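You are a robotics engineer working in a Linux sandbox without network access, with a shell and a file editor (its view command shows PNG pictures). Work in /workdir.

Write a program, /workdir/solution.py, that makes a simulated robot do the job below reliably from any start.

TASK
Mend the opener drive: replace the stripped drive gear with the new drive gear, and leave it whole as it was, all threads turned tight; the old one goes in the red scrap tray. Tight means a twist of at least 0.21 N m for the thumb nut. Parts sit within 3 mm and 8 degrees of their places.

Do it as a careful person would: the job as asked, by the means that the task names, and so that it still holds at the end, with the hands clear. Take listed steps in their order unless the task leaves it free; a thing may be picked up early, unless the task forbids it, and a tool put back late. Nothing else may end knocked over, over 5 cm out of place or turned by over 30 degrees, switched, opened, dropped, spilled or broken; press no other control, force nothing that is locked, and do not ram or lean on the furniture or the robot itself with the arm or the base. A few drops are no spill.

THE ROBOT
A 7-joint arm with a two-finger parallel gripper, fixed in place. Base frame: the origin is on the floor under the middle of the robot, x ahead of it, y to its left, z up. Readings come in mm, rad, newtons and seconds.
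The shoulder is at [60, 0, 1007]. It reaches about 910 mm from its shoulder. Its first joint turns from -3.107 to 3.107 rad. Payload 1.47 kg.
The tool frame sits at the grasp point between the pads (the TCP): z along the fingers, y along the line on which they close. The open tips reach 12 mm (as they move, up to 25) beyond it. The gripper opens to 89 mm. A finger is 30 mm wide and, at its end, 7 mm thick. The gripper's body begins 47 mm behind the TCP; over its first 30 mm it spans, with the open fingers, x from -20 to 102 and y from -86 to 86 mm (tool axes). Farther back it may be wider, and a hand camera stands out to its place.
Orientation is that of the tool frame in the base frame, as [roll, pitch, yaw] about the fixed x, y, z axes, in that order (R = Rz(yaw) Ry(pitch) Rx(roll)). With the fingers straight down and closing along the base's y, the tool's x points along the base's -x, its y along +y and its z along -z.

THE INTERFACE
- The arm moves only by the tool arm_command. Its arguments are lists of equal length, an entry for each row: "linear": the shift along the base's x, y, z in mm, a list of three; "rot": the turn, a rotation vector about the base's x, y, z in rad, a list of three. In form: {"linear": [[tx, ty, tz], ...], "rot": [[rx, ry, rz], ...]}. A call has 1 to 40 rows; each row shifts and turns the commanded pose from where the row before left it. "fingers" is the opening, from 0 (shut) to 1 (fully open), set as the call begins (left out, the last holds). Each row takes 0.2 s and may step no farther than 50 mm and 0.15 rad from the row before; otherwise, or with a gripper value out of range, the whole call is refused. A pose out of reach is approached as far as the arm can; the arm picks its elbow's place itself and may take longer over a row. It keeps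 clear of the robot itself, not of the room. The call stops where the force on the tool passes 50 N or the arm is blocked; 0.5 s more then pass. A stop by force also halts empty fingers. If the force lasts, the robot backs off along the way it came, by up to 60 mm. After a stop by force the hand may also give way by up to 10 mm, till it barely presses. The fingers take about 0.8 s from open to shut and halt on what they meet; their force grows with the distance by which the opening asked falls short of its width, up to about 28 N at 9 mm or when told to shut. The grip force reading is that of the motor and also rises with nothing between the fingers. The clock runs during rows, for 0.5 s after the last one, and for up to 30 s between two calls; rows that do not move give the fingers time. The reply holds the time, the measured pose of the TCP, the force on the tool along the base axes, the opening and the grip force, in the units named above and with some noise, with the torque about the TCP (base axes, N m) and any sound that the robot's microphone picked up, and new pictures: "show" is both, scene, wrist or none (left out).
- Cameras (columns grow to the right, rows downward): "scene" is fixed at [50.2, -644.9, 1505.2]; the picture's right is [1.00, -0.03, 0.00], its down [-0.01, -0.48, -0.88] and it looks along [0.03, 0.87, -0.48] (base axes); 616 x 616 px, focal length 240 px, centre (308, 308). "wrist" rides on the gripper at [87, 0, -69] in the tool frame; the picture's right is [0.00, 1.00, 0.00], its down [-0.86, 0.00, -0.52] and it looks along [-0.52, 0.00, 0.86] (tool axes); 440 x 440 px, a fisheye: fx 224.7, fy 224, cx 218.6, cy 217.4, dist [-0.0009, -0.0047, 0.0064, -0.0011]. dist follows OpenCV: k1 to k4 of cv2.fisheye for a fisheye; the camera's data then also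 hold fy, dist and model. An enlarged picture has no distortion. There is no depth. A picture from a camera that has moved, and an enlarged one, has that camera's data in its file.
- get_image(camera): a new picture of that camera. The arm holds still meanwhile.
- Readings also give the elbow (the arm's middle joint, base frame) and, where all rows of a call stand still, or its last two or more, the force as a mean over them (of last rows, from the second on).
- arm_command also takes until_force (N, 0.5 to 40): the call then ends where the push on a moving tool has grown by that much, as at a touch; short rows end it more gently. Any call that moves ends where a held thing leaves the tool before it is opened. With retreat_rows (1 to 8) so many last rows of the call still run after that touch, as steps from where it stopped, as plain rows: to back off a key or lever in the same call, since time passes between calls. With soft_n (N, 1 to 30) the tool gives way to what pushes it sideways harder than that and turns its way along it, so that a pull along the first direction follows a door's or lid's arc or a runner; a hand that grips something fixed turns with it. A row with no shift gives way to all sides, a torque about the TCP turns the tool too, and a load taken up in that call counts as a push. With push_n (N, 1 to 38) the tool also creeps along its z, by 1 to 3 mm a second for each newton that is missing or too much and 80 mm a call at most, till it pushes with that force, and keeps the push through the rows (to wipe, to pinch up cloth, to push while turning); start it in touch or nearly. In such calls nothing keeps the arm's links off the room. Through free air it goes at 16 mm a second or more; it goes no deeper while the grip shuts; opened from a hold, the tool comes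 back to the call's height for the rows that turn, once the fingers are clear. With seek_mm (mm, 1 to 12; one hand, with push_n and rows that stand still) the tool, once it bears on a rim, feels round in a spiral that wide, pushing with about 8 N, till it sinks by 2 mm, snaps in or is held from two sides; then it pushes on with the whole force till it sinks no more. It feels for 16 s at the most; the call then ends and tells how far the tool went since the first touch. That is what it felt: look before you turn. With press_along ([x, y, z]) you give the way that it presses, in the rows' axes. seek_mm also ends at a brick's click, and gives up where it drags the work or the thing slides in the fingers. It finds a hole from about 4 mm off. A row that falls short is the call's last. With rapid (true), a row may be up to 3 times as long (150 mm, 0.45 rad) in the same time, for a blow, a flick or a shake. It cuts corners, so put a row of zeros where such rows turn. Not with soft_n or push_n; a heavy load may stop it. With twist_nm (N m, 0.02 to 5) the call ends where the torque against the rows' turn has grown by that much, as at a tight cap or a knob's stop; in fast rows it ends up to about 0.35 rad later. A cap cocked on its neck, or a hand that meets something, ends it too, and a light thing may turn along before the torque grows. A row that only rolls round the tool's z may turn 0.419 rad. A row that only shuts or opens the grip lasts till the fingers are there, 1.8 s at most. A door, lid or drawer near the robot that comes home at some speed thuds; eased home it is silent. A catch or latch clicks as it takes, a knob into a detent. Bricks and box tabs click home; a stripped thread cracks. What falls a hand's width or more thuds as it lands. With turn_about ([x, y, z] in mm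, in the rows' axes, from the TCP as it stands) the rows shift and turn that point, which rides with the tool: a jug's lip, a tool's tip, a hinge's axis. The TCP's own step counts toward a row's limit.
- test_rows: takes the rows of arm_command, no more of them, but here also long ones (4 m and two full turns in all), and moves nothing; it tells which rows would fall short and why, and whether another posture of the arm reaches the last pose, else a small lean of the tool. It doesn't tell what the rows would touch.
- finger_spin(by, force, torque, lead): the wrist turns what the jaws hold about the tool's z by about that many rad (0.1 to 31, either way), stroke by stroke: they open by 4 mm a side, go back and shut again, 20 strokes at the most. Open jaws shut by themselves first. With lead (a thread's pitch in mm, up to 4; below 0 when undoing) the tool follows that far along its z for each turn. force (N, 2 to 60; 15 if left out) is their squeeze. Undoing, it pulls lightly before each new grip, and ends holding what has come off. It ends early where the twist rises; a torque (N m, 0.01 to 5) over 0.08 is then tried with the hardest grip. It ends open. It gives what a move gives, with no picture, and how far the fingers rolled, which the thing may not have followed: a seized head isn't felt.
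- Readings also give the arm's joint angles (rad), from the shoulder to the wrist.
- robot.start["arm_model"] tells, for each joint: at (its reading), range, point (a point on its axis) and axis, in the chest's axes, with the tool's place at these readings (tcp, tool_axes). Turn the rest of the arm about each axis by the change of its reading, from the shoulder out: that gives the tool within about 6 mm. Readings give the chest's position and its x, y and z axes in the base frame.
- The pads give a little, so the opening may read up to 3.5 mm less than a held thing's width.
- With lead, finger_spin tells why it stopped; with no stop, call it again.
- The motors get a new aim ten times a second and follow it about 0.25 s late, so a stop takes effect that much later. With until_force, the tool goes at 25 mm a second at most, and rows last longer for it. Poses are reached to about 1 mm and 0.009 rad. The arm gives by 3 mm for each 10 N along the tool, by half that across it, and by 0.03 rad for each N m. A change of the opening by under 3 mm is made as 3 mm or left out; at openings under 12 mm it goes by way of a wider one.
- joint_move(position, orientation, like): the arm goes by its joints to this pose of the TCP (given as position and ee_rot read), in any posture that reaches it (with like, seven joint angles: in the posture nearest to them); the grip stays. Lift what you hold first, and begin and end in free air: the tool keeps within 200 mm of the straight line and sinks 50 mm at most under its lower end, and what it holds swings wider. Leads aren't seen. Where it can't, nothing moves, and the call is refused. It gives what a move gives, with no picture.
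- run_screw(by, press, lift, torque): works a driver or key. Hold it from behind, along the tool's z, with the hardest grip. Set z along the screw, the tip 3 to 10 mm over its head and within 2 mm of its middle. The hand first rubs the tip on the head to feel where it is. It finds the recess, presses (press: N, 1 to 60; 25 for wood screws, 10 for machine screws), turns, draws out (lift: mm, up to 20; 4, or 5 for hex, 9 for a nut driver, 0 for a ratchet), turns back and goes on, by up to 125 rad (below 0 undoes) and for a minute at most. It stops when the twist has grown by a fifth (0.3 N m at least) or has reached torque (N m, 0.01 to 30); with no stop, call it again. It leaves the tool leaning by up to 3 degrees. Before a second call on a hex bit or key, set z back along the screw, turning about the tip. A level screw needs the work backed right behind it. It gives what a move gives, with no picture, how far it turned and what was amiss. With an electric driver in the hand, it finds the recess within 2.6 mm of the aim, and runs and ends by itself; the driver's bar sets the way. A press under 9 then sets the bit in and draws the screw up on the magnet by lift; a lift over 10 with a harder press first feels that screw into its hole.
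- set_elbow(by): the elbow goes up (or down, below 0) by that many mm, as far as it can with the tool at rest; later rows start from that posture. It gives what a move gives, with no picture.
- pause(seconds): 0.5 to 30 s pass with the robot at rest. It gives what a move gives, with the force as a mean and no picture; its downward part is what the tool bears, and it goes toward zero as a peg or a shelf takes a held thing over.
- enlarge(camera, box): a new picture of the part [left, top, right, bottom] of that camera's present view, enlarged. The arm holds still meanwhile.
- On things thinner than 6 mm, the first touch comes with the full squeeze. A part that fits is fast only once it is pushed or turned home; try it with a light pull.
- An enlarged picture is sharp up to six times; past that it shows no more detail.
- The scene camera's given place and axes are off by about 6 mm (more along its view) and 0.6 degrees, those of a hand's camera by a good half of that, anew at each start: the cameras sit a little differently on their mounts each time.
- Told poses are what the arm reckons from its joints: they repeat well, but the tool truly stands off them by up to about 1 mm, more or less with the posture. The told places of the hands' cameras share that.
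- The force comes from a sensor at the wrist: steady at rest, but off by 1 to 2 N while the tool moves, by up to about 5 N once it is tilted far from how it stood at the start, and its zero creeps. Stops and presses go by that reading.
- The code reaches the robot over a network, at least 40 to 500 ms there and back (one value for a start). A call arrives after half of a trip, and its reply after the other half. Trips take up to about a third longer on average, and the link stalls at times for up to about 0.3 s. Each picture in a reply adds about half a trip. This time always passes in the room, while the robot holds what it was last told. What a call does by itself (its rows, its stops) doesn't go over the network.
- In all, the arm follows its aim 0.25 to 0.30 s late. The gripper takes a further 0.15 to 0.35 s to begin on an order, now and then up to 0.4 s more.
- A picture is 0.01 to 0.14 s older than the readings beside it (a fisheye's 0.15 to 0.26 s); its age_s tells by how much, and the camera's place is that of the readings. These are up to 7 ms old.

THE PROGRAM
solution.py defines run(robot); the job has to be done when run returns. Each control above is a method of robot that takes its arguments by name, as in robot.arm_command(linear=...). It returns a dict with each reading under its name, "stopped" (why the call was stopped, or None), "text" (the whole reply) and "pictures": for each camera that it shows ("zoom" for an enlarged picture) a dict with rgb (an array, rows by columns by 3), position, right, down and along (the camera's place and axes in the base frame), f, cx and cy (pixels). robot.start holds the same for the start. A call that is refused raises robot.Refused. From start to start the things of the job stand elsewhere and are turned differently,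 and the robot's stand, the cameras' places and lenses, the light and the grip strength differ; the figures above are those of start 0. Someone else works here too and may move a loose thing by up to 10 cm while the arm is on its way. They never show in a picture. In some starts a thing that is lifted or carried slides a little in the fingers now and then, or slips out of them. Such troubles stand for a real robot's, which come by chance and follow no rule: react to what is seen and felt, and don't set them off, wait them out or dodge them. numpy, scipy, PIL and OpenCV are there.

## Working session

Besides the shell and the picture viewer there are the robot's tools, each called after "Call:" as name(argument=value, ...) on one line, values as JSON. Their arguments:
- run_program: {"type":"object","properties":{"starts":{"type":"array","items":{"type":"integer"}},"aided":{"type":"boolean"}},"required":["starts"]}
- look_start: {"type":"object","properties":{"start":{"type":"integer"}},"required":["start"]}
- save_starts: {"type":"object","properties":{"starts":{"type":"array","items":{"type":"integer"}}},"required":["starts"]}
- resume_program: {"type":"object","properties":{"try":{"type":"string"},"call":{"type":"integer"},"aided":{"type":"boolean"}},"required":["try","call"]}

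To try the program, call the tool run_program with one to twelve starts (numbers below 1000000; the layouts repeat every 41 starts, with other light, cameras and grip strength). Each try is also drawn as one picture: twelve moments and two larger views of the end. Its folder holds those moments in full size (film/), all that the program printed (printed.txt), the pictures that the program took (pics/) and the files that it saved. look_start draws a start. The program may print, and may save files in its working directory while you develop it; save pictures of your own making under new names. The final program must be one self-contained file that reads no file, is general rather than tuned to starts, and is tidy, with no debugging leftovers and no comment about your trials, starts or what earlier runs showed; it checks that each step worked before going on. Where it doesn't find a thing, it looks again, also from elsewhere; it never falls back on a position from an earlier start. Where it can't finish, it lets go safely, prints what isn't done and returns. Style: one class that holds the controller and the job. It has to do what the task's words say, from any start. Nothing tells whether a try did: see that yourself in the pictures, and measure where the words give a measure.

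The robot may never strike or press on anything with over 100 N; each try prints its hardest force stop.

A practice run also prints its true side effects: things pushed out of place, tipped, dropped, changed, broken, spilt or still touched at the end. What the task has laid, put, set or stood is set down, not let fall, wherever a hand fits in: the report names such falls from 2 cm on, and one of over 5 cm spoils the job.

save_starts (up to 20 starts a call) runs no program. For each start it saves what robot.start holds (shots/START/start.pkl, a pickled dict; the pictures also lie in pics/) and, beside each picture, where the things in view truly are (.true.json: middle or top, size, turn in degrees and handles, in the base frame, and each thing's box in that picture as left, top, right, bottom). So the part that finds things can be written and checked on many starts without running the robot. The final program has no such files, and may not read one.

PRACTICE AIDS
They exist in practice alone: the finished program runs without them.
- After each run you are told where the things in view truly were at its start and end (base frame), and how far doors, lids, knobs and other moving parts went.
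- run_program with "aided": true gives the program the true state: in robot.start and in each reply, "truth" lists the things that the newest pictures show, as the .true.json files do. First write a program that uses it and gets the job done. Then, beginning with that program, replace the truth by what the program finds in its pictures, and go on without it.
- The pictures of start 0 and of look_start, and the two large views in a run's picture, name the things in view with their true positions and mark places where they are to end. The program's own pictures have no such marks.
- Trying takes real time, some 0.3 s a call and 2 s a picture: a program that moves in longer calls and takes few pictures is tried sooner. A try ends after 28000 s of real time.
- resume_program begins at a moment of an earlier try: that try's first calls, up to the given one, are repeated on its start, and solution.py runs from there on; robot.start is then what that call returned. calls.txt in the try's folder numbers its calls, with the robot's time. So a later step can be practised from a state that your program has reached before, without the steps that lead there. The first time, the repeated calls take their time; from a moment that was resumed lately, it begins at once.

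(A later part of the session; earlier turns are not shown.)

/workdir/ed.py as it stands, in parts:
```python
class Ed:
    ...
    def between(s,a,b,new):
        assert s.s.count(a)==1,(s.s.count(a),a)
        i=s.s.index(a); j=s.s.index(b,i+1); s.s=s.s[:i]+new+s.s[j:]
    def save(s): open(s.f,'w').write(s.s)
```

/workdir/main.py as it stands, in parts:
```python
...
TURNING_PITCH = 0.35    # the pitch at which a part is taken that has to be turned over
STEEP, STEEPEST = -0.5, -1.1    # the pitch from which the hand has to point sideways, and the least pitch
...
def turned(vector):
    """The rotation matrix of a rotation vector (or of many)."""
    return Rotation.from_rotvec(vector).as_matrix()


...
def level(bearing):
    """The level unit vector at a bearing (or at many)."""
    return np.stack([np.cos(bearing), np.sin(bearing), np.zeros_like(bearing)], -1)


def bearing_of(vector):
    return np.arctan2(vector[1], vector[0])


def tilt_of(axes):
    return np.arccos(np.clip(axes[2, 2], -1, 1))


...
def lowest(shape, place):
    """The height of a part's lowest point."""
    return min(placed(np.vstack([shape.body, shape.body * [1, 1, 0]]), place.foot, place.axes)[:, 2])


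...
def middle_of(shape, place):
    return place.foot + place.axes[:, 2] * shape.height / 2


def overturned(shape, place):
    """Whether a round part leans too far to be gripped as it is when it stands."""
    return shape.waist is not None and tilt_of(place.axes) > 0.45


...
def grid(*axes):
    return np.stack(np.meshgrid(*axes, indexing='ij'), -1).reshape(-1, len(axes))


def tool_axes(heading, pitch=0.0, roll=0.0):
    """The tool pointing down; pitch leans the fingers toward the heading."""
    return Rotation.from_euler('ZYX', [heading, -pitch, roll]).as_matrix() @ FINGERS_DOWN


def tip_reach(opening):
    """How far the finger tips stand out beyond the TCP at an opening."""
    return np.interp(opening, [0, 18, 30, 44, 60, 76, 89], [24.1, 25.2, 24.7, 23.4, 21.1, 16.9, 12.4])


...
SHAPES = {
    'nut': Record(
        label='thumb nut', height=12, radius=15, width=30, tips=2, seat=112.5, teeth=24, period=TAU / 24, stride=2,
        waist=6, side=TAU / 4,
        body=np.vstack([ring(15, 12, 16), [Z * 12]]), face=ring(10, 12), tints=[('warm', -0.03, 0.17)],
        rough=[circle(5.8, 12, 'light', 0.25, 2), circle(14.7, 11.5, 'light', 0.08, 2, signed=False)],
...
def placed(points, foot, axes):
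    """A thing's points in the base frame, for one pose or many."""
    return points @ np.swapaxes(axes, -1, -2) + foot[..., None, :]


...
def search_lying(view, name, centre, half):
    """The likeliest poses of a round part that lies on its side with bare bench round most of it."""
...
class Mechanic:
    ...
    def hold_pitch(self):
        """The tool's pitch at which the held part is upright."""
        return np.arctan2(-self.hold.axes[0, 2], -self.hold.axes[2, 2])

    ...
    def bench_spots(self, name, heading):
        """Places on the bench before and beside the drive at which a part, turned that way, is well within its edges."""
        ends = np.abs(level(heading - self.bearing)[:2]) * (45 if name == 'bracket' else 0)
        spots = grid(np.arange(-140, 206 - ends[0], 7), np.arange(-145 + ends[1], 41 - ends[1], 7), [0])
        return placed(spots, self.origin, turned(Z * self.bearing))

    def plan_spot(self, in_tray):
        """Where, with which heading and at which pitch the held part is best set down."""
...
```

```bash
cd /workdir && sed -n 720,1020p main.py
```

```text
                (0, -60, 265, 0, 0, 0), (0, 0, 220, 0, 0, 0), (0, 0, 162, 0, 0, 0), (-30, 0, 185, 0, 0.35, 0),
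                (30, 0, 195, 0, -0.35, 0), (0, -30, 195, -1.6, 0, 0.3), (0, 0, 162, -1.6, 0, 0),
                (30, 0, 195, -1.6, 0, -0.3), (0, 0, 162, -3.14, 0, 0), (0, -40, 220, -3.14, 0, 0)):
            self.go(self.at(u, v, height), tool_axes(self.bearing + turn, pitch, roll), fingers=1.0)
            views.append(self.look(self.at(0, 0, 105), 68))

        def errors_of(trial):
            for view in views:
                remount(view, trial[:6])
            return misfits(found, trial[6:9], turned(Z * trial[9]))

        values = guess = np.r_[np.zeros(6), self.origin, self.bearing]
        slack = np.array([4, 4, 4, 0.01, 0.01, 0.01, 10, 10, 10, 0.1])
        for reach, lines in ((9, 1), (4, 1), (1.5, 1), (1, 2), (0.7, 2)):
            found = [find_edges(remount(view, values[:6]), line, values[6:9], turned(Z * values[9]), reach)
                     for view in views for line in DRIVE.exact[:lines]]
            values = adjust(errors_of, values, guess, slack, reach / 3)
        if (np.abs(errors_of(values)) < 0.4).sum() < 0.4 * max(sum(edges.visible for edges in found), 1000):
            self.go(self.at(0, -60, SURVEY_HEIGHT), tool_axes(self.bearing))
            return False
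        self.mount, self.origin, self.bearing = values[:6], values[6:9], values[9]
        return True

    def seat(self, name):
        return Record(foot=self.at(0, 0, SHAPES[name].seat), axes=turned(Z * self.bearing))

    def inspect(self, name, place):
        """Measures a loose part near where it seems to be, in an enlarged picture. None if it isn't there."""
        shape, bench = SHAPES[name], self.origin[2]
        view = self.look(place.foot + place.axes[:, 2] * shape.height * 0.6, shape.radius + 14)
        if name in LYING and abs(place.axes[2, 2]) < 0.4:
            found = search_lying(view, name, np.append(middle_of(shape, place)[:2], bench), 12)
            return found[0] if found and found[0].score > 0.65 else None
        under = averted(shape, place, view.eye)
        near = upturned(shape, place) if under else place
        fit = fit_loose(view, shape, near, bench)
        if name in UNDERSIDES:
            other = upturned(shape, fit_loose(view, UNDERSIDES[name], near, bench))
            fit = other if other.score > fit.score else fit
        elif under:
            fit = upturned(shape, fit)
        gap, ray = lowest(shape, fit) - bench, fit.foot - view.eye
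        if fit.score < GOOD_FIT or gap < -8 or self.claimed(name, fit):
            return None
        if overturned(shape, fit) and gap < 8:
            fit.foot = fit.foot - gap * ray / ray[2]
        elif name in ('old', 'new'):
            fit.axes = along_slot(view, fit)
        return fit

    def claimed(self, name, place):
        """Whether another part is known to stand there."""
        return any(np.linalg.norm(place.foot - other.foot) < 9 for label, other in self.places.items() if label not in (name, 'tray'))

    def confirm(self, name, found, least):
        """Notes a thing at the first of the found places that stands a closer look. Tells whether one did."""
        for place in sorted(found, key=lambda place: -place.score)[:5]:
            if name == 'tray':
                place = place if place.score > 0.6 else None
            else:
                place = self.inspect(name, place) if place.score > least and not self.claimed(name, place) else None
            if place is not None:
                self.note(name, place)
                return True
        return False

    def sight(self, name, centre, half, heights=(0,)):
        """Searches the bench round a point from where the hand is, and the drive at the further heights."""
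        centre = np.append(centre[:2], self.origin[2])
        view = self.look(centre, half) if half < 200 else self.look()
        areas = [(centre, half)] + [(self.at(0, 0, height), 90) for height in heights[1:]]
        ends = [shapes[name] for shapes in (SHAPES, UNDERSIDES) if name in shapes]
        found = [place for shape in ends for area in areas for place in search(view, shape, *area)]
        return self.confirm(name, found, 0.4)

    def sight_lying(self, name, centre, half):
        """Searches the free bench round a point for a part that lies on its side."""
        centre = np.append(centre[:2], self.origin[2])
        view = self.look(centre, half) if half < 200 else self.look()
        known = self.obstacles(name, self.origin[2])[:, :2]
        found = [place for place in search_lying(view, name, centre, half)
                 if np.linalg.norm(known - middle_of(SHAPES[name], place)[:2], axis=1).min() > 9]
        return self.confirm(name, found, 0.5)

    def note(self, name, place):
        """Notes a thing's place, turned by its symmetry to be as near as can be to how it last stood."""
        if name in self.places:
            last = self.places[name].axes
            if name not in UNDERSIDES and last[:, 2] @ place.axes[:, 2] < -0.5:
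                place = upturned(SHAPES[name], place)
            turn = bearing_of(place.axes.T @ last[:, 0])
            turn -= wrap(turn, SHAPES[name].period) * (name != 'bush')
            place = altered(place, axes=place.axes @ turned(Z * turn))
        self.places[name] = place

    def locate(self, name, fallen=False):
        """Finds a loose thing: where it was last, or else anywhere round the drive."""
        heights = (0, 30, 65, 100) if fallen else (0,)
        if name in self.places:
            foot = self.places[name].foot
            opening = FULL_OPENING if name == 'tray' else SHAPES[name].width + FINGER_PLAY
            self.travel(np.append(foot[:2], self.origin[2] + (230 if name == 'tray' else 0)), tool_axes(self.bearing),
                        fingers=opening / FULL_OPENING)
            if self.sight(name, foot, 150 if name == 'tray' else 110, heights):
                return
            if fallen and name in LYING and self.sight_lying(name, foot, 110):
                return
        for u, v, turn in ((100, -60, -3.14), (0, -60, 0), (-140, -70, -3.14), (0, 30, -1.57), (140, 20, -3.14),
                           (-100, -130, -1.57), (180, -110, 0), (-200, 0, 0)):
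            self.travel(self.at(u, v, SURVEY_HEIGHT), tool_axes(self.bearing + turn), fingers=1.0)
            if self.sight(name, self.tcp, 300, heights):
                return
            if fallen and name in LYING and self.sight_lying(name, self.tcp, 200):
                return
        raise RuntimeError(f'the {SHAPES[name].label} was not found')

    def notice_moves(self):
        """Takes a picture and notes the loose things that it plainly shows elsewhere. Tells whether there are any."""
        view, moves = self.look(), False
        for name, last in list(self.places.items()):
            if name not in self.mounted and name != 'old':
                found = search(view, SHAPES[name], np.append(last.foot[:2], self.origin[2]), 120)
                if not any(place.score > 0.4 and np.linalg.norm(place.foot - last.foot) < 10 for place in found):
                    moves |= self.confirm(name, found, 0.7)
        return moves

    def on_shaft(self, name):
        """Looks for a part on the shaft, at its seat or higher. Gives its place, or None."""
        shape, seat = SHAPES[name], self.seat(name)
        self.travel(self.origin, tool_axes(self.bearing), fingers=1.0)
        view = self.look(self.at(0, 0, (shape.seat + SHAFT_TIP) / 2 + 5), shape.radius + 12 + (SHAFT_TIP - shape.seat) / 4)
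        tilts = span(0.1, 0.1)
        tried = grid([0], [0], np.arange(-2, SHAFT_TIP + 2 - shape.seat), tilts, tilts, [0])
        fit = best_fit(view, shape, lambda values: moved(shape, seat, values), tried, [0.4, 0.4, 5, 0.03, 0.03, 0.3], shape.rough + shape.exact[:1])
        return fit if fit.score > 0.85 * GOOD_FIT and np.linalg.norm((fit.foot - self.origin)[:2]) < 3 else None

    def measure_hold(self):
        """Measures how the part sits between the fingers. Tells whether it could be made out."""
        shape, hold = SHAPES[self.held], self.hold
        view = self.look(middle_of(shape, self.held_place()), min(shape.radius + 13, 50))
        under = averted(shape, self.held_place(), view.eye)
        if under:
            shape, hold = UNDERSIDES.get(self.held, shape), upturned(shape, hold)

        def pose_of(values):
            foot, axes = moved(shape, hold, values)
            return view.tcp + foot @ view.tool.T, view.tool @ axes

        tried = grid(span(10, 1), [-hold.foot[1]], np.arange(-4, 11, 2), [0], span(0.42, 0.07), [0])
        slack = [8, 1, 8, 0.02, 0.3, 0.3 if shape.teeth else 0.02]
        fit = best_fit(view, shape, pose_of, tried, slack, shape.rough + shape.exact[:1])
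        if fit.score > GOOD_FIT:
            hold = altered(hold, foot=view.tool.T @ (fit.foot - view.tcp), axes=view.tool.T @ fit.axes)
            self.hold = upturned(shape, hold) if under else hold
        return fit.score > GOOD_FIT

    # ------------------------------------------------------------ planning

    def obstacles(self, without, above):
        """Points on the upper sides of all that is known to stand higher than that."""
        bodies = [placed(SHAPES[name].body, place.foot, place.axes) for name, place in self.places.items() if name != without]
        points = np.vstack(bodies + self.taken + [placed(DRIVE.body, self.origin, turned(Z * self.bearing))])
        return points[points[:, 2] > above + 1.5]

    def awkwardness(self, tcps, heading, tool, width, obstacles):
        """What speaks against each of these poses: little room, reach, the wrist's turn, a camera far to the back."""
        room = hand_clearance(tcps, tool, width + FINGER_PLAY, obstacles)
        back = (tcps + tool[:, 0] * 100 - self.origin) @ level(self.bearing + TAU / 4)
        lifted = tcps * [1, 1, 0] + Z * (self.origin[2] + CLEAR_HEIGHT + 35)
        swing = np.abs(wrist_angle(tcps, heading))
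        possible = in_reach(tcps, tool) & in_reach(lifted, tool) & (swing < 2.25)
        if self.angles(tool)[1] < STEEP:
            possible &= (swing > 0.9) & (swing < 1.7) & (np.linalg.norm((tcps - SHOULDER)[:, :2], axis=1) > 450)
        return np.maximum(10 - room, 0) + 4 * np.maximum(3 - room, 0) + 0.08 * np.maximum(back - 90, 0) + 1000 * ~possible

    def grasp(self, name, place, heading, lean):
        """The tool's pose that grips a part; one that is overturned across its waist, with the fingers' ends."""
        shape, up = SHAPES[name], place.axes[:, 2]
        reach = tip_reach(grip_width(shape, place))
        if overturned(shape, place):
            tool, waist = tool_axes(heading, lean), place.foot + up * shape.waist
            room = waist[2] - lowest(shape, place) - 1.3 - 15 * abs(np.sin(lean))
            return waist - tool[:, 2] * (reach - min(room, 3)), tool
        tool = turned(np.cross(Z, up)) @ tool_axes(heading, lean)
        tips = place.foot + up * (shape.tips + 15 * abs(np.sin(lean)))
        return tips - tool[:, 2] * reach, tool

    def plan_grasp(self, name):
        """The heading and lean with which a loose part is best gripped."""
        shape, place = SHAPES[name], self.places[name]
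        up, turning = place.axes[:, 2], overturned(shape, place)
        obstacles, options = self.obstacles(name, lowest(shape, place)), []
        if turning:
            liked = bearing_of(-up) if up[2] > -0.995 else self.bearing
        else:
            liked = self.bearing if name in ('old', 'new', 'nut') else bearing_of(place.axes[:, 0])
        for heading in liked + np.arange(0, TAU, TAU / 2 if name == 'bracket' else TAU / 32):
            if not turning or abs(level(heading + TAU / 4) @ up) < 0.1:
                for lean in (0.0, -0.12, 0.12, -0.24, 0.24, -TURNING_PITCH, TURNING_PITCH):
                    tcp, tool = self.grasp(name, place, heading, lean)
                    cost = self.awkwardness(tcp[None], heading, tool, grip_width(shape, place), obstacles)[0]
                    cost += 60 * abs(lean - turning * TURNING_PITCH) + abs(wrap(heading - liked))
                    options.append((cost, heading, lean))
        cost, heading, lean = min(options)
        if cost > 1000:
            raise RuntimeError(f'the {shape.label} lies out of reach')
        return heading, lean

    def hold_pitch(self):
        """The tool's pitch at which the held part is upright."""
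        return np.arctan2(-self.hold.axes[0, 2], -self.hold.axes[2, 2])

    def overhang(self, tool):
        """How far the held part or the fingers reach below the TCP with the tool turned that way."""
        part = lowest(SHAPES[self.held], Record(foot=tool @ self.hold.foot, axes=tool @ self.hold.axes))
        return max(-part, 15 * abs(tool[2, 0]) - tip_reach(self.hold.width) * tool[2, 2])

    def carrying(self, point, heading, pitch=None):
        """The tool's pose that stands the held part on a point (or on each of many); upright, or at that pitch."""
        tool = tool_axes(heading, self.hold_pitch() if pitch is None else pitch)
        return point - tool @ self.hold.foot * [1, 1, 0] + Z * self.overhang(tool), tool

    def plan_rest(self):
        """The tool's pitch for setting the held part down, and the tilt at which that will come to rest: upright
        if the hand can turn it so far that it settles that way, else on its side, else upside down."""
        side = SHAPES[self.held].side
        for tilt, slack in ((0.0, 0.75), (side, 0.2), (-side, 0.2), (TAU / 2, TAU)):
            exact = wrap(self.hold_pitch() + tilt)
            pitch = np.clip(exact, STEEPEST, 0.42)
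            if abs(pitch - exact) < slack:
                return pitch, tilt

    def crowding(self, name, feet, heading, obstacles):
        """What speaks against a part's standing at each of these places: its neighbours and its distance from the drive."""
        x, y, _ = np.moveaxis(np.abs((obstacles - feet[:, None]) @ turned(Z * heading)), -1, 0)
        room = (np.maximum(x - 63, y - 18) if name == 'bracket' else np.hypot(x, y) - SHAPES[name].radius).min(1)
        return 0.5 * np.maximum(26 - room, 0) + 10 * np.maximum(8 - room, 0) + 0.02 * np.linalg.norm(feet - self.at(-40, -60, 0), axis=1)

    def bench_spots(self, name, heading):
        """Places on the bench before and beside the drive at which a part, turned that way, is well within its edges."""
        ends = np.abs(level(heading - self.bearing)[:2]) * (45 if name == 'bracket' else 0)
        spots = grid(np.arange(-140, 206 - ends[0], 7), np.arange(-145 + ends[1], 41 - ends[1], 7), [0])
        return placed(spots, self.origin, turned(Z * self.bearing))

    def plan_spot(self, in_tray):
        """Where, with which heading and at which pitch the held part is best set down."""
        name, width, options = self.held, self.hold.width, []
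        pitch, tilt = self.plan_rest()
        obstacles = self.obstacles(name, self.origin[2] + TRAY_FLOOR * in_tray)
        if 'bracket' in self.mounted:
            feet = self.bench_spots('bracket', self.bearing)
            kept = feet[np.argmin(self.crowding('bracket', feet, self.bearing, obstacles) + 0.05 * (feet @ -level(self.bearing)))]
            obstacles = np.vstack([obstacles, placed(SHAPES['bracket'].body, kept, turned(Z * self.bearing))])
        for turn in np.arange(-10, 3) * TAU / 16 if pitch < STEEP else (0.0, -TAU / 4, -TAU / 2):
            heading = self.bearing + turn
            if in_tray:
                feet = placed(grid(span(18, 6), span(18, 6), [TRAY_FLOOR]), self.places['tray'].foot, self.places['tray'].axes)
            else:
                feet = self.bench_spots(name, heading)
            crowding = self.crowding(name, feet, heading, obstacles)
            feet, crowding = feet[np.argsort(crowding)[:300]], np.sort(crowding)[:300]
            if tilt:
                again = heading + (tilt < 0) * TAU / 2
                crowding += self.awkwardness(feet + Z * 30, again, tool_axes(again, TURNING_PITCH), width, obstacles)
            for lean in (0.0, -0.15, -0.3) if in_tray else (0.0,):
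                tcps, tool = self.carrying(feet, heading, pitch + lean)
                costs = crowding + self.awkwardness(tcps, heading, tool, width, obstacles)
                costs += 60 * abs(lean) + 2 * abs(turn)
                options.append((costs.min(), feet[np.argmin(costs)], heading, pitch + lean))
        cost, foot, heading, pitch = min(options, key=lambda option: option[0])
        if cost > 1000:
            raise RuntimeError(f'there is no place within reach for the {SHAPES[name].label}')
        return foot, heading, pitch

    def fitting_heading(self):
        """The heading, easy for the wrist, at which the held part is turned as it was on the drive."""
        if self.held == 'nut':
            return self.stroke_heading(-WRIST_SWING)
        period = SHAPES[self.held].period
        heading = self.bearing - bearing_of((self.carrying(self.origin, 0.0)[1] @ self.hold.axes)[:, 0])
        headings = heading + period * np.array(sorted(range(-8, 9), key=abs))
        return headings[np.argmax(np.abs(wrist_angle(self.origin, headings)) < 2.1)]

    def stroke_heading(self, wrist):
        """The heading over the shaft at which the last joint stands at that angle."""
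        return bearing_of(self.origin - SHOULDER) - TAU / 2 - wrist

    # ------------------------------------------------------------ handling

    def take_hold(self, name):
        """Notes that the part is now in the hand, where the jaws have centred it."""
        place = self.places.pop(name)
        self.mounted.discard(name)
        self.held = name
        self.hold = Record(foot=self.tool.T @ (place.foot - self.tcp) * [1, 0, 1], axes=self.tool.T @ place.axes,
                           width=grip_width(SHAPES[name], place))

    def held_place(self):
        return Record(foot=self.tcp + self.tool @ self.hold.foot, axes=self.tool @ self.hold.axes)

    def held_height(self):
```

```bash
cd /workdir && sed -n 1020,1300p main.py; cat h_flip.py; cat dbg.py; cat mk.sh
```

```text
    def held_height(self):
        return self.held_place().foot[2] - self.origin[2]

    def release(self):
        self.places[self.held] = self.held_place()
        self.open_jaws(self.hold.width + FINGER_PLAY)
        self.rise(step=20)

    def approach(self, name):
        """Brings the open hand over a loose part and measures it from there. Gives heading and lean, or None."""
        for _ in range(3):
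            last, (heading, lean) = self.places[name], self.plan_grasp(name)
            tcp, tool = self.grasp(name, last, heading, lean)
            self.travel(tcp, tool, fingers=(grip_width(SHAPES[name], last) + FINGER_PLAY) / FULL_OPENING)
            self.go(tcp + Z * 50, tool, step=20)
            place = self.inspect(name, last)
            if place is None:
                break
            self.note(name, place)
            up = place.axes[:, 2]
            if up @ last.axes[:, 2] > 0.9 and overturned(SHAPES[name], place) == overturned(SHAPES[name], last):
                if name == 'bracket' or abs(up[2]) < 0.9:
                    heading += wrap(bearing_of(place.axes[:, 0] if name == 'bracket' else up) - heading, TAU / 2)
                return heading, lean
        return None

    def pick(self, name):
        """Grips a part, on the shaft or wherever it was just seen, and lifts it. Tells whether it is in the hand."""
        loose = name not in self.mounted
        if name == 'nut' and not loose:
            return self.unscrew()
        angles = self.approach(name) if loose else (bearing_of(self.places[name].axes[:, 0]), 0.0)
        if angles is None:
            return False
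        tcp, tool = self.grasp(name, self.places[name], *angles)
        width = grip_width(SHAPES[name], self.places[name])
        if not loose:
            self.travel(tcp, tool, fingers=(width + FINGER_PLAY) / FULL_OPENING)
        if self.go(tcp, tool, step=5, until_force=8) and self.tcp[2] > tcp[2] + 2.5 or not self.close_jaws(width):
            return False
        self.take_hold(name)
        self.rise(step=6)
        return True

    def set_down(self, in_tray=False):
        """Sets the held part on a free spot of the bench, or in the tray. Tells whether it is left upright."""
        name, shape = self.held, SHAPES[self.held]
        foot, heading, pitch = self.plan_spot(in_tray)
        for _ in range(6):
            self.travel(*self.carrying(foot, heading, max(pitch, STEEP)))
            if not self.notice_moves():
                if pitch < STEEP:
                    self.travel(*self.carrying(foot, heading, pitch))
                self.go(*self.carrying(foot + Z * 50, heading, pitch), step=15)
                touched = self.go(*self.carrying(foot + Z * 12, heading, pitch), step=5, until_force=6)
                if (touched or self.feel(-20, 3, step=1.5)) and self.tcp[2] - self.overhang(self.tool) < foot[2] + 7:
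                    _, tilt = self.plan_rest()
                    rest = resting(shape, foot, tool_axes(heading, self.hold_pitch() + tilt) @ self.hold.axes)
                    self.release()
                    self.places[name] = rest
                    if pitch < STEEP:
                        self.straighten()
                    return not tilt
                self.taken.append(foot + slab(40, 40, 40))
            foot, heading, pitch = self.plan_spot(in_tray)
        raise RuntimeError(f'no free place was found for the {shape.label}')

    def slide_on(self, seat):
        """Lowers the held part along the shaft to that height, easing it free where it binds. Tells whether it got there."""
        free = self.force
        for attempt in range(9):
            self.feel(seat - 3 - self.held_height(), 10 + attempt)
            if self.held_height() > seat + 1.4:
                self.measure_hold()
            if self.held_height() < seat + 1.4:
                return True
            if self.held_height() > SHAFT_TIP - 0.5:
                return False
            self.shift(Z * 2.5)
            push = (self.force - free) * [1, 1, 0]
            on_pin = self.held == 'new' and self.held_height() < seat + 11
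            if np.linalg.norm(push) > 1.5:
                self.shift(0.7 * push / np.linalg.norm(push))
            elif not on_pin:
                self.shift(level(2.4 * attempt) * (0.8 + 0.1 * attempt))
            if on_pin:
                self.swing(0.08 * attempt * (-1) ** attempt)
        return False

    def put_on(self):
        """Puts the held part on the shaft. Tells whether it is seated, the nut whether it is tight."""
        name, shape, hover = self.held, SHAPES[self.held], self.at(0, 0, CLEAR_HEIGHT)
        stop = shape.seat + THREAD_LENGTH * (name == 'nut')
        for _ in range(3):
            self.travel(*self.carrying(hover, self.fitting_heading()))
            if not self.measure_hold() or abs(self.hold_pitch()) > 0.2:
                break
            self.go(*self.carrying(hover - Z * 5, self.fitting_heading()), step=8)
            if self.slide_on(stop):
                if name == 'nut' and self.held_height() < stop - 1.5 and not self.feel(-3, 6):
                    self.hold = upturned(shape, self.hold)  # only the right way up does it meet the thread
                    self.rise(step=6)
                    break
                tight = self.screw_on() if name == 'nut' else self.release()
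                self.mounted.add(name)
                place = self.on_shaft(name)
                seated = place is None or place.foot[2] < self.seat(name).foot[2] + 2.2
                self.places[name] = self.seat(name) if seated else place
                return seated and (tight or name != 'nut')
            self.rise(step=6)
        self.set_down()
        return False

    def regrip_nut(self, height, wrist):
        """Opens, turns the wrist to that angle and grips the nut, whose foot is at that height, squarely."""
        shape = SHAPES['nut']
        self.open_jaws(shape.width + FINGER_PLAY)
        self.roll(self.wrist - wrist, step=0.4)
        self.settle()
        self.go(*self.grasp('nut', Record(foot=self.at(0, 0, height), axes=np.eye(3)), self.angles(self.aim_tool)[0], 0.0), step=6)
        idle = self.reply
        if not self.close_jaws(shape.width):
            raise InterruptedError
        return idle

    def unscrew(self):
        """Turns the nut off, stroke by stroke under a light pull, and lifts it. Tells whether it came off."""
        shape = SHAPES['nut']
        height = self.places['nut'].foot[2] - self.origin[2]
        self.travel(self.origin, tool_axes(self.stroke_heading(WRIST_SWING)), fingers=1.0)
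        for _ in range(18):
            idle = self.regrip_nut(height, WRIST_SWING)
            self.places['nut'] = Record(foot=self.at(0, 0, height), axes=np.eye(3))
            self.take_hold('nut')
            self.shift(Z * 1.3)
            angle = self.wrist + WRIST_SWING
            self.roll(angle, angle * THREAD_PITCH / TAU)
            height = min(height + angle * THREAD_PITCH / TAU, shape.seat + THREAD_LENGTH + 0.5)
            self.shift(Z * 1.5, wait=2)
            if self.force[2] - idle['force'][2] > -2.5 and not self.feel(6, 6):
                self.rise(step=5)
                return True
            self.shift(-Z * 2.8)
        self.mounted.add('nut')
        self.release()
        return False

    def screw_on(self):
        """Runs the held nut down from the shaft's tip and tightens it. Tells whether it became tight."""
        shape = SHAPES['nut']
        height, tight = shape.seat + THREAD_LENGTH, False
        self.shift(Z * (self.tcp[2] - 1.2 - self.aim[2]))
        start = self.heading
        self.swing(self.wrist - WRIST_SWING, -2 * WRIST_SWING * THREAD_PITCH / TAU, twist_nm=0.13)
        height -= (start - self.heading) * THREAD_PITCH / TAU
        for _ in range(18):
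            self.shift(Z * 1.2)
            idle = self.regrip_nut(height, -WRIST_SWING)
            self.shift(-Z * 1.2)
            start, angle = self.heading, self.wrist - WRIST_SWING
            stopped = self.roll(angle, angle * THREAD_PITCH / TAU, step=0.2, twist_nm=0.13)
            height = max(height - (start - self.heading) * THREAD_PITCH / TAU, shape.seat)
            if stopped and self.tighten(idle['torque'][2]):
                tight = True
                break
        self.open_jaws(shape.width + FINGER_PLAY)
        self.rise()
        return tight

    def tighten(self, zero):
        """Turns on in small steps, reading the twist at rest. Tells whether it got high enough."""
        twists = []
        while len(twists) < 20 and self.wrist < WRIST_SWING + 0.6:
            self.roll(-0.03, wait=2)
            twists.append(self.reply['torque'][2] - zero)
            if twists[-1] > TWIST_AIM:
                return True
        return np.sum(np.array(twists) > TWIST_ENOUGH) >= 2

    def recover(self, name):
        """Finds a part that has left the fingers: on the shaft, or wherever it fell."""
        if self.held:
            self.places[name] = self.held_place()
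        near_shaft = np.linalg.norm((self.tcp - self.origin)[:2]) < 25
        self.open_jaws(SHAPES[name].width + FINGER_PLAY)
        self.pause(2.0)
        self.mounted.discard(name)
        self.places.setdefault(name, self.seat(name))
        place = self.on_shaft(name) if near_shaft else None
        if place is None:
            self.locate(name, fallen=True)
        else:
            self.places[name] = place
            self.mounted.add(name)

    # ------------------------------------------------------------ the job

    def on_bench(self, name):
        place = self.places[name]
        return abs(place.foot[2] - self.origin[2]) < 3 and tilt_of(place.axes) < 0.06

    def scrap(self):
        """Stands the held gear in the tray. Tells whether it is then seen to be in it."""
        self.set_down(in_tray=True)
        self.locate('tray')
        tray = self.places['tray']
        if not self.sight('old', tray.foot, 90):
            self.locate('old')
        return np.abs((self.places['old'].foot - tray.foot) @ tray.axes)[:2].max() < 40

    def bring(self, name, deliver):
        """Picks a part, rights it if need be, and delivers it or else parks it on the bench. Tries again where
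        that fails or the part slips."""
        known = False
        for _ in range(12):
            try:
                if name not in self.mounted and not known:
                    self.locate(name, fallen=True)
                known = False
                if not self.pick(name):
                    if name in self.mounted:
                        raise InterruptedError
                    continue
                self.measure_hold()
                if deliver and abs(self.hold_pitch()) < 0.2 and self.hold.width == SHAPES[name].width:
                    if deliver():
                        return
                elif not self.set_down():
                    known = True
                elif not deliver:
                    return
            except InterruptedError:
                self.recover(name)
                known = True
                if not deliver and self.on_bench(name):
                    return
        raise RuntimeError(f'the {SHAPES[name].label} could not be brought to its place')

    def steps(self):
        """The job, as (what it is, what does it, its arguments)."""
        return ([('find the drive', self.find_drive, ())]
                + [(f'find the {SHAPES[name].label}', self.locate, (name,)) for name in ('new', 'tray')]
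                + [(f'take off the {SHAPES[name].label}', self.bring, (name, None)) for name in STACK[:-1]]
                + [('look at the scrap tray', self.locate, ('tray',)), ('scrap the stripped gear', self.bring, ('old', self.scrap))]
                + [(f'fit the {SHAPES[name].label}', self.bring, (name, self.put_on)) for name in ('new',) + STACK[-2::-1]])

    def withdraw(self):
        """Sets down what is still held and takes the open hand clear."""
        try:
            if self.held:
                self.set_down()
        except (RuntimeError, InterruptedError):
            if self.held and self.reply['grip_width'] > 10:
                self.feel(-max(self.held_height(), 0) - 5, 4, step=4)
            self.open_jaws(FULL_OPENING)
        if self.places:
            self.travel(self.at(0, -90, SURVEY_HEIGHT), tool_axes(self.bearing), fingers=1.0)

    def mend(self):
        steps = self.steps()
        try:
            while steps:
                _, action, arguments = steps[0]
                action(*arguments)
                steps.pop(0)
        except (RuntimeError, self.robot.Refused) as trouble:
            print(f'Stopped: {trouble}. Not done: {", ".join(step[0] for step in steps)}.')
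        else:
            print('The drive is mended and the stripped gear is in the scrap tray.')
        try:
            self.withdraw()
        except (RuntimeError, InterruptedError, self.robot.Refused):
            print('The hand could not be taken all the way clear.')


def run(robot):
    Mechanic(robot).mend()

def _survey(m, name):
    _stack.append('survey_' + name)
    foot = m.places[name].foot
    rel = (foot - m.origin) @ turned(Z * m.bearing)
    for du, dv, h, turn in ((0, 0, 163, 0), (50, 30, 163, -1.57), (-40, -10, 163, -3.14)):
        m.travel(m.at(rel[0] + du, rel[1] + dv, h), tool_axes(m.bearing + turn), fingers=0.5)
        m.look(foot, 110); m.look(foot + Z * 10, SHAPES[name].radius + 14)
    for u, v, turn in ((100, -60, -3.14), (0, -60, 0)):
        m.travel(m.at(u, v, SURVEY_HEIGHT), tool_axes(m.bearing + turn), fingers=1.0)
        m.look(); m.look(foot + Z * 10, SHAPES[name].radius + 14)
    _stack.pop()

def _tip(m, name, tilt):
    """Turns a part away from upright."""
    global overturned
    real, shape = overturned, SHAPES[name]
    overturned = lambda s, p: True
    try:
        place = m.places[name]; up = place.axes[:, 2]
        if abs(up[2]) > 0.9:
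            obstacles = m.obstacles(name, m.origin[2])
            heading = min((m.bearing - k * TAU / 16 for k in range(9)), key=lambda h: m.awkwardness(m.grasp(name, place, h, 0.35)[0][None], h, tool_axes(h, 0.35), 2 * shape.radius, obstacles)[0])
        else: heading = bearing_of(up)
        tcp, tool = m.grasp(name, place, heading, 0.35)
        m.travel(tcp, tool, fingers=(2 * shape.radius + 12) / 89)
        m.go(tcp + Z * 50, tool, step=20)
        _stack.append('tip_' + name); m.look(place.foot + up * shape.height / 2, shape.radius + 14); _stack.pop()
        m.go(tcp, tool, step=5, until_force=8)
        m.send([0 * Z], [0 * Z], fingers=0.0)
        if m.reply['grip_width'] < 10: raise RuntimeError('hook grip failed')
        m.take_hold(name); m.hold.width = m.reply['grip_width']; m.rise(step=6)
    finally: overturned = real
    _stack.append('tiphold'); m.look(m.tcp + m.tool @ (m.hold.foot + m.hold.axes[:, 2] * shape.height / 2), shape.radius + 13); _stack.pop()
    m.plan_rest = lambda: (float(np.clip(wrap(m.hold_pitch() + tilt), STEEPEST, 0.42)), tilt)
    aw = m.awkwardness
    m.awkwardness = lambda tcps, h, tool, w, o: aw(tcps, h, tool, w, o) if tilt > 0 or abs(tool[2, 0] + np.sin(0.35)) > 1e-6 else aw(tcps, h + np.pi, tool_axes(h + np.pi, 0.35), w, o)
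    try: m.set_down()
    finally: del m.plan_rest, m.awkwardness

def _invert(m, name):
    try:
        m.locate(name)
        _tip(m, name, -SHAPES[name].side); _survey(m, name)
        _tip(m, name, TAU / 2); _survey(m, name)
    except InterruptedError:
        _log('HOOK slip'); m.recover(name)

def HOOK(m):
    s = m.steps()
    def nut():
        _invert(m, 'nut')
        if m.places['nut'].axes[2, 2] < -0.5: m.places['nut'] = upturned(SHAPES['nut'], m.places['nut'])
    if int(m.robot.start['pictures']['wrist']['rgb'].astype(int).sum()) % 2:
        m.steps = lambda: s[:4] + [('x', nut, ())] + s[4:7] + [('x', _invert, (m, 'bush'))] + s[7:]
    else:
        m.steps = lambda: s[:7] + [('x', _invert, (m, 'bush'))] + s[7:9] + [('x', _invert, (m, 'new'))] + s[9:]


# ======== practice-only logging (never part of the final program) ========
import pickle as _pk, time as _tm, traceback as _tb
np.set_printoptions(precision=2, suppress=True, linewidth=220)
_N = {'nut':'thumb nut','limit':'limit gear','bracket':'shaft bracket','bush':'bronze bushing','old':'stripped drive gear','new':'new drive gear','tray':'red scrap tray'}
_D, _T, _stack = [], {}, []
def _f(v):
    if isinstance(v, Record) and hasattr(v, 'foot'):
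        return 'P(%s yaw %.1f tilt %.1f sc %.2f)' % (v.foot, np.degrees(bearing_of(v.axes[:, 0])), np.degrees(tilt_of(v.axes)), getattr(v, 'score', -1))
    if isinstance(v, Record): return 'view%d' % getattr(v, 'k', -1)
    if isinstance(v, (tuple, list)): return '(' + ', '.join(_f(x) for x in v) + ')'
    if isinstance(v, np.ndarray): return str(v) if v.size < 7 else 'M'
    if isinstance(v, float): return '%.2f' % v
    if isinstance(v, dict): return 'dict'
    if callable(v): return v.__name__
    return str(v)
def _true(name):
    t = _T.get(_N[name])
    if not t: return None
    return t
def _log(*a): print('  ' * len(_stack) + ' '.join(str(x) for x in a))
class _Robot:
    def __init__(s, r):
        s.r, s.start, s.Refused, s.n, s.t = r, r.start, r.Refused, 0, 0
        s.note(r.start)
    def note(s, r):
        s.t = r.get('time_s', s.t)
        for t in r.get('truth') or []: _T[t['name']] = t
    def __getattr__(s, k):
        def f(**kw):
            s.n += 1
            r = getattr(s.r, k)(**kw); s.note(r)
            if k == 'set_elbow': _log('. elbow', r['position'], r['joint angles'])
            if k in ('arm_command', 'joint_move'):
                tot = np.sum(kw['linear'], 0) if 'linear' in kw else kw['position']
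                ex = {a: b for a, b in kw.items() if a not in ('linear', 'rot', 'position', 'orientation', 'like')}
                _log('.', s.n, 't%.0f' % s.t, np.array(tot), np.sum(kw.get('rot', [[0]]), 0), _f(tuple(ex.items())), '->', r['position'], 'F', r['force'], 'T', r['torque'][2], 'w', r['grip_width'], 'q7', r['joint angles'][6], ('J %s' % r['joint angles'] if abs(abs(r['ee_rot'][0]) - 3.14) + abs(r['ee_rot'][1]) > 0.5 else ''), (r['stopped'] or '')[:90], [x for x in r['text'].split('\n') if x.split(':')[0] not in ('time_s','position','ee_rot','force','mean force','torque','grip_width','finger_force','joint angles','elbow','chest position','chest axes',"joints allow a turn about the tool's z of") and not x.startswith('stopped')] or '')
            return r
        return f
def _wrap(name):
    g = getattr(Mechanic, name)
    def f(self, *a, **kw):
        _log('>', name, _f(a), kw or '', 't%.0f' % self.robot.t, 'call', self.robot.n); _stack.append(name); c = _tm.process_time()
        try: r = g(self, *a, **kw)
        except BaseException as e:
            _stack.pop(); _log('<', name, 'RAISED', repr(e)); raise
        _stack.pop(); ex = ''
        part = a[0] if a and isinstance(a[0], str) else self.held
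        if name in ('inspect', 'on_shaft', 'measure_hold', 'sight') and part and _true(part):
            t = _true(part); p = self.held_place() if name == 'measure_hold' else self.places.get(part) if name == 'sight' else r
            if p is not None:
                ex = 'ERR %s yaw %.1f tilt %.1f vs %s' % (p.foot + p.axes[:, 2] * SHAPES[part].height / 2 - t['centre'], np.degrees(wrap(bearing_of(p.axes[:, 0]) - np.radians(t['yaw']), SHAPES[part].period)), np.degrees(tilt_of(p.axes)), t['tilt'])
            else: ex = 'TRUE %s tilt %s' % (t['centre'], t['tilt'])
        if name == 'measure_hold': ex += ' hold ' + _f(self.hold) + ' pitch %.3f' % self.hold_pitch()
        if name == 'calibrate': ex = 'mount %s %s origin %s %.2f' % (self.mount[:3], self.mount[3:] * 1000, self.origin, np.degrees(self.bearing)) + (' TRUE %s %s' % (_true('bracket')['centre'], _true('bracket')['yaw']) if _true('bracket') else '')
        _log('<', name, _f(r), ex, 'cpu %.1f' % (_tm.process_time() - c))
        return r
    f.__name__ = name
    setattr(Mechanic, name, f)
for _n in 'sight_lying approach plan_rest find_drive drive_in calibrate inspect sight locate notice_moves on_shaft measure_hold plan_grasp plan_spot pick set_down slide_on put_on unscrew screw_on tighten recover scrap bring withdraw'.split():
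    if hasattr(Mechanic, _n): _wrap(_n)
_look = Mechanic.look
def _look2(self, *a, **kw):
    v = _look(self, *a, **kw); v.k = len(_D)
    _D.append(dict(tag='%d_%s_%s' % (v.k, _stack[-1] if _stack else '', self.held or ''), pic=v.lens, pos=self.reply['position'], rot=self.reply['ee_rot'], w=self.reply['grip_width'], truth=dict(_T), stack=list(_stack), mount=self.mount, origin=self.origin, bearing=self.bearing, held=self.held, hold=self.hold, places=dict(self.places), mounted=set(self.mounted)))
    _log('* view', v.k); return v
Mechanic.look = _look2
_best, _search = best_fit, search
def best_fit(*a):
    r = _best(*a); _log('~ fit', _f(r)); return r
def search(*a):
    r = _search(*a); _log('~ search', getattr(a[1], 'label', 'drive'), _f(r)); return r
def run(robot):
    r = _Robot(robot); m = Mechanic(r)
    try:
        if 'HOOK' in globals(): HOOK(m)
        m.mend()
    except Exception: _tb.print_exc(); print(_tb.format_exc())
    finally:
        _pk.dump(_D, open('data.pkl', 'wb')); print('END t', r.t, 'calls', r.n, 'views', len(_D))
#!/bin/sh
cd /workdir; cat main.py dbg.py $1 > solution.py; python -m py_compile solution.py && echo ok
```

```bash
cd /workdir && cp main.py main_v4.py && cat ed.py && cat > e5.py <<'EOF'
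from ed import Ed
rep = Ed()
rep("""TURNING_PITCH = 0.35    # the pitch at which a part is taken that has to be turned over
""", """LYING_LEAN, INVERTED_LEAN = 0.12, 0.35  # the pitches at which parts are taken that have to be turned over
""")
rep("""def grip_width(shape, place):
    return 2 * shape.radius if overturned(shape, place) else shape.width
""", """def inverted(shape, place):
    return overturned(shape, place) and tilt_of(place.axes) > 2.3


def grip_width(shape, place):
    return 2 * shape.radius if inverted(shape, place) else shape.width
""")
rep.between("""        \"\"\"The tool's pose that grips a part; one that is overturned""", """        tool = turned(np.cross(Z, up)) @""", """        \"\"\"The tool's pose that grips a part, with the fingers clear of its foot; upside down, across its waist.\"\"\"
        shape, up = SHAPES[name], place.axes[:, 2]
        reach = tip_reach(grip_width(shape, place))
        if overturned(shape, place):
            tool = tool_axes(heading, lean)
            if inverted(shape, place):
                middle = place.foot + up * shape.waist - tool[:, 0] * 17 * lean
            else:
                middle = place.foot + up * (shape.tips + 2.5) + tool[:, 0] * 15 * (up @ tool[:, 0])
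            room = middle[2] - lowest(shape, place) - 1 - 15 * abs(np.sin(lean))
            return middle - tool[:, 2] * (reach - min(room, 7)), tool
""")
rep("""        if turning:
            liked = bearing_of(-up) if up[2] > -0.995 else self.bearing
""", """        liked_lean = INVERTED_LEAN if inverted(shape, place) else LYING_LEAN * turning
        if turning:
            liked = bearing_of(-up) if up[2] > -0.995 else self.bearing
""")
rep("(0.0, -0.12, 0.12, -0.24, 0.24, -TURNING_PITCH, TURNING_PITCH)", "(0.0, -0.12, 0.12, -0.24, 0.24, -0.35, 0.35)")
rep("60 * abs(lean - turning * TURNING_PITCH)", "60 * abs(lean - liked_lean)")
rep("tool_axes(again, TURNING_PITCH)", "tool_axes(again, LYING_LEAN)")
rep(" and abs(self.hold_pitch()) < 0.2 and self.hold.width == SHAPES[name].width:", " and abs(self.hold_pitch()) < 0.2:")
rep("found[0].score > 0.65 else None", "found[0].score > 0.45 else None")
rep.between("""    def bench_spots(""", """    def plan_spot(""", """    def bench_spots(self, margins):
        \"\"\"Places on the bench before and beside the drive, well within its edges and by these margins more.\"\"\"
        u, v = margins
        spots = grid(np.arange(-140, 206 - u, 7), np.arange(-145 + v, 41 - v, 7), [0])
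        return placed(spots, self.origin, turned(Z * self.bearing))

""")
rep("feet = self.bench_spots('bracket', self.bearing)", "feet = self.bench_spots((45, 0))")
rep("""            else:
                feet = self.bench_spots(name, heading)
""", """            elif name == 'bracket':
                feet = self.bench_spots(45 * np.abs(level(turn)[:2]))
            else:
                feet = self.bench_spots((20, 20) if pitch < STEEP else (0, 0))
""")
rep("""        found = [place for place in search_lying(view, name, centre, half)
                 if np.linalg.norm(known - middle_of(SHAPES[name], place)[:2], axis=1).min() > 9]
""", """        found = [place for place in search_lying(view, name, centre, half) if self.within_bench(place.foot)
                 and np.linalg.norm(known - middle_of(SHAPES[name], place)[:2], axis=1).min() > 9]
""")
rep("""    def note(self, name, place):
""", """    def within_bench(self, point):
        u, v, _ = (point - self.origin) @ turned(Z * self.bearing)
        return u < 240 and -180 < v < 140

    def note(self, name, place):
""")
rep.save()
EOF
python e5.py && diff main_v4.py main.py | head -150; cat dv.py; cat w3.py w4.py
```

```text
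class Ed:
    def __init__(s,f='main.py'): s.f=f; s.s=open(f).read()
    def __call__(s,a,b,n=1):
        assert s.s.count(a)==n,(s.s.count(a),a)
        s.s=s.s.replace(a,b)
    def between(s,a,b,new):
        assert s.s.count(a)==1,(s.s.count(a),a)
        i=s.s.index(a); j=s.s.index(b,i+1); s.s=s.s[:i]+new+s.s[j:]
    def save(s): open(s.f,'w').write(s.s)
24c24
< TURNING_PITCH = 0.35    # the pitch at which a part is taken that has to be turned over
---
> LYING_LEAN, INVERTED_LEAN = 0.12, 0.35  # the pitches at which parts are taken that have to be turned over
94a95,98
> def inverted(shape, place):
>     return overturned(shape, place) and tilt_of(place.axes) > 2.3
> 
> 
96c100
<     return 2 * shape.radius if overturned(shape, place) else shape.width
---
>     return 2 * shape.radius if inverted(shape, place) else shape.width
752c756
<             return found[0] if found and found[0].score > 0.65 else None
---
>             return found[0] if found and found[0].score > 0.45 else None
800,801c804,805
<         found = [place for place in search_lying(view, name, centre, half)
<                  if np.linalg.norm(known - middle_of(SHAPES[name], place)[:2], axis=1).min() > 9]
---
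>         found = [place for place in search_lying(view, name, centre, half) if self.within_bench(place.foot)
>                  and np.linalg.norm(known - middle_of(SHAPES[name], place)[:2], axis=1).min() > 9]
803a808,811
>     def within_bench(self, point):
>         u, v, _ = (point - self.origin) @ turned(Z * self.bearing)
>         return u < 240 and -180 < v < 140
> 
896c904
<         """The tool's pose that grips a part; one that is overturned across its waist, with the fingers' ends."""
---
>         """The tool's pose that grips a part, with the fingers clear of its foot; upside down, across its waist."""
900,902c908,914
<             tool, waist = tool_axes(heading, lean), place.foot + up * shape.waist
<             room = waist[2] - lowest(shape, place) - 1.3 - 15 * abs(np.sin(lean))
<             return waist - tool[:, 2] * (reach - min(room, 3)), tool
---
>             tool = tool_axes(heading, lean)
>             if inverted(shape, place):
>                 middle = place.foot + up * shape.waist - tool[:, 0] * 17 * lean
>             else:
>                 middle = place.foot + up * (shape.tips + 2.5) + tool[:, 0] * 15 * (up @ tool[:, 0])
>             room = middle[2] - lowest(shape, place) - 1 - 15 * abs(np.sin(lean))
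>             return middle - tool[:, 2] * (reach - min(room, 7)), tool
911a924
>         liked_lean = INVERTED_LEAN if inverted(shape, place) else LYING_LEAN * turning
918c931
<                 for lean in (0.0, -0.12, 0.12, -0.24, 0.24, -TURNING_PITCH, TURNING_PITCH):
---
>                 for lean in (0.0, -0.12, 0.12, -0.24, 0.24, -0.35, 0.35):
921c934
<                     cost += 60 * abs(lean - turning * TURNING_PITCH) + abs(wrap(heading - liked))
---
>                     cost += 60 * abs(lean - liked_lean) + abs(wrap(heading - liked))
958,961c971,974
<     def bench_spots(self, name, heading):
<         """Places on the bench before and beside the drive at which a part, turned that way, is well within its edges."""
<         ends = np.abs(level(heading - self.bearing)[:2]) * (45 if name == 'bracket' else 0)
<         spots = grid(np.arange(-140, 206 - ends[0], 7), np.arange(-145 + ends[1], 41 - ends[1], 7), [0])
---
>     def bench_spots(self, margins):
>         """Places on the bench before and beside the drive, well within its edges and by these margins more."""
>         u, v = margins
>         spots = grid(np.arange(-140, 206 - u, 7), np.arange(-145 + v, 41 - v, 7), [0])
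970c983
<             feet = self.bench_spots('bracket', self.bearing)
---
>             feet = self.bench_spots((45, 0))
976a990,991
>             elif name == 'bracket':
>                 feet = self.bench_spots(45 * np.abs(level(turn)[:2]))
978c993
<                 feet = self.bench_spots(name, heading)
---
>                 feet = self.bench_spots((20, 20) if pitch < STEEP else (0, 0))
983c998
<                 crowding += self.awkwardness(feet + Z * 30, again, tool_axes(again, TURNING_PITCH), width, obstacles)
---
>                 crowding += self.awkwardness(feet + Z * 30, again, tool_axes(again, LYING_LEAN), width, obstacles)
1244c1259
<                 if deliver and abs(self.hold_pitch()) < 0.2 and self.hold.width == SHAPES[name].width:
---
>                 if deliver and abs(self.hold_pitch()) < 0.2:
import pickle,time,re,sys
from main import *
import main
np.set_printoptions(precision=2,suppress=True,linewidth=200)
NAMES={'nut':'thumb nut','limit':'limit gear','bracket':'shaft bracket','bush':'bronze bushing','old':'stripped drive gear','new':'new drive gear','tray':'red scrap tray'}
def load(r): return pickle.load(open(f'runs/{r}/data.pkl','rb'))
def mk(d): return make_view(d['pic'],np.array(d['pos']),Rotation.from_euler('xyz',d['rot']).as_matrix(),d['mount'],d["w"])
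def truepose(d,name):
    t=d['truth'][NAMES[name]]
    return Record(foot=np.array(t['centre'])-Z*SHAPES[name].height/2,axes=turned(Z*np.radians(t['yaw'])),tilt=t['tilt'])
def mech(d):
    m=Mechanic.__new__(Mechanic); m.reply={'position':d['pos'],'ee_rot':d['rot'],'grip_width':d['w']}
    m.mount,m.origin,m.bearing,m.held,m.hold,m.places,m.mounted=d['mount'],d['origin'],d['bearing'],d['held'],d['hold'],dict(d['places']),set(d['mounted'])
    m.look=lambda *a,**k: mk(d); m.travel=lambda *a,**k: None; m.taken=[]
    return m
def draw(v,lines=(),pose=None,text='',size=440,reach=None):
    im=v.lens['rgb'][:,:,::-1].copy(); m=np.isnan(v.channels['light']); im[m]=im[m]*0.6+np.array([0,60,0])
    k=size/im.shape[0]; im=cv2.resize(im,(size,size))
    def dot(q,c):
        q=(q+0.5)*k-0.5
        if abs(q).max()<5000: cv2.circle(im,(int(q[0]*16),int(q[1]*16)),16,c,-1,cv2.LINE_AA,4)
    for l in lines:
        for q in project(v,placed_outline(v,l,*pose)[0]): dot(q,(0,0,255))
        if reach:
            e=find_edges(v,l,*pose,reach); r=misfits([e],*pose)
            for q,x in zip(e.pixels,r): dot(q,(0,255,0) if abs(x)<0.3 else (0,255,255))
    cv2.putText(im,text,(4,14),0,0.45,(0,255,255),1); return im
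def sheet(ims,n=4,out='a.png'):
    ims=list(ims)
    while len(ims)%n: ims.append(np.zeros_like(ims[0]))
    im=np.vstack([np.hstack(ims[i:i+n]) for i in range(0,len(ims),n)])
    if im.shape[1]>1800: im=cv2.resize(im,None,fx=1800/im.shape[1],fy=1800/im.shape[1],interpolation=cv2.INTER_AREA)
    cv2.imwrite(out,im)
from dv import *
ims=[]
for r in ('024_start42','024_start43','024_start55','024_start57','024_start59'):
    D=load(r); name='bush'; s=SHAPES[name]
    ks=[k for k,d in enumerate(D) if 'survey_'+name in d['tag']][:10]; ks.append(ks[-1]+1)
    d=D[ks[-1]]; p=d['places'][name]; b=d['origin'][2]
    ref=max((search_lying(mk(D[k]),name,np.append(middle_of(s,p)[:2],b),110)[0] for k in ks[0:5:2]),key=lambda q:q.score)
    print(r,ref.foot-p.foot)
    for k in ks:
        d=D[k]; v=mk(d)
        wide=d['pic'].get('model')=='fisheye'; half=200 if wide else 110 if (k-ks[0]) in (0,2,4) else 12
        t=time.time(); f=search_lying(v,name,np.append(middle_of(s,ref)[:2],b),half)
        print('  ',d['tag'],half,' '.join('%.2f(%s,%.0f°)'%(q.score,((middle_of(s,q)-middle_of(s,ref))@turned(Z*bearing_of(ref.axes[:,2]))).round(1)[:2],np.degrees(wrap(bearing_of(q.axes[:,2])-bearing_of(ref.axes[:,2])))) for q in f[:2]),'%.1fs'%(time.time()-t))
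        if f and (k-ks[0]) in (2,3,5,10): ims.append(draw(v,LYING[name].rough,(middle_of(s,f[0]),f[0].axes@turned(-Y*TAU/4)),text=d['tag']))
sheet(ims,5)
from dv import *
ims=[]
for r in ('024_start42','024_start59'):
    D=load(r); name='bush'; s=SHAPES[name]; U=UNDERSIDES[name]
    ks=[k for k,d in enumerate(D) if 'survey_'+name in d['tag']][:10]; ks.append(ks[-1]+1)
    d=D[ks[-1]]; p=d['places'][name]; b=d['origin'][2]; c=np.append(middle_of(s,p)[:2],b)
    ref=search(mk(D[ks[0]]),U,c,110)[0]
    for k in ks:
        d=D[k]; v=mk(d)
        wide=d['pic'].get('model')=='fisheye'; half=200 if wide else 110 if (k-ks[0]) in (0,2,4) else 12
        f=search(v,U,ref.foot,half); g=search(v,s,ref.foot,half)
        print('  ',d['tag'],half,' '.join('%.2f(%s)'%(q.score,(q.foot-ref.foot).round(1)[:2]) for q in f[:2]),'| upright',' '.join('%.2f(%s)'%(q.score,(q.foot-ref.foot).round(1)[:2]) for q in g[:1]))
        if not wide:
            a=fit_loose(v,U,ref,b); e=fit_loose(v,s,ref,b); print('       under %.2f'%a.score,a.foot-ref.foot,'%.0f'%np.degrees(tilt_of(a.axes)),' top %.2f'%e.score,e.foot-ref.foot,'%.0f'%np.degrees(tilt_of(e.axes)))
            if half==12: ims.append(draw(v,U.exact,(a.foot,a.axes),reach=0.6,text=d['tag']))
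sheet(ims,6)
```

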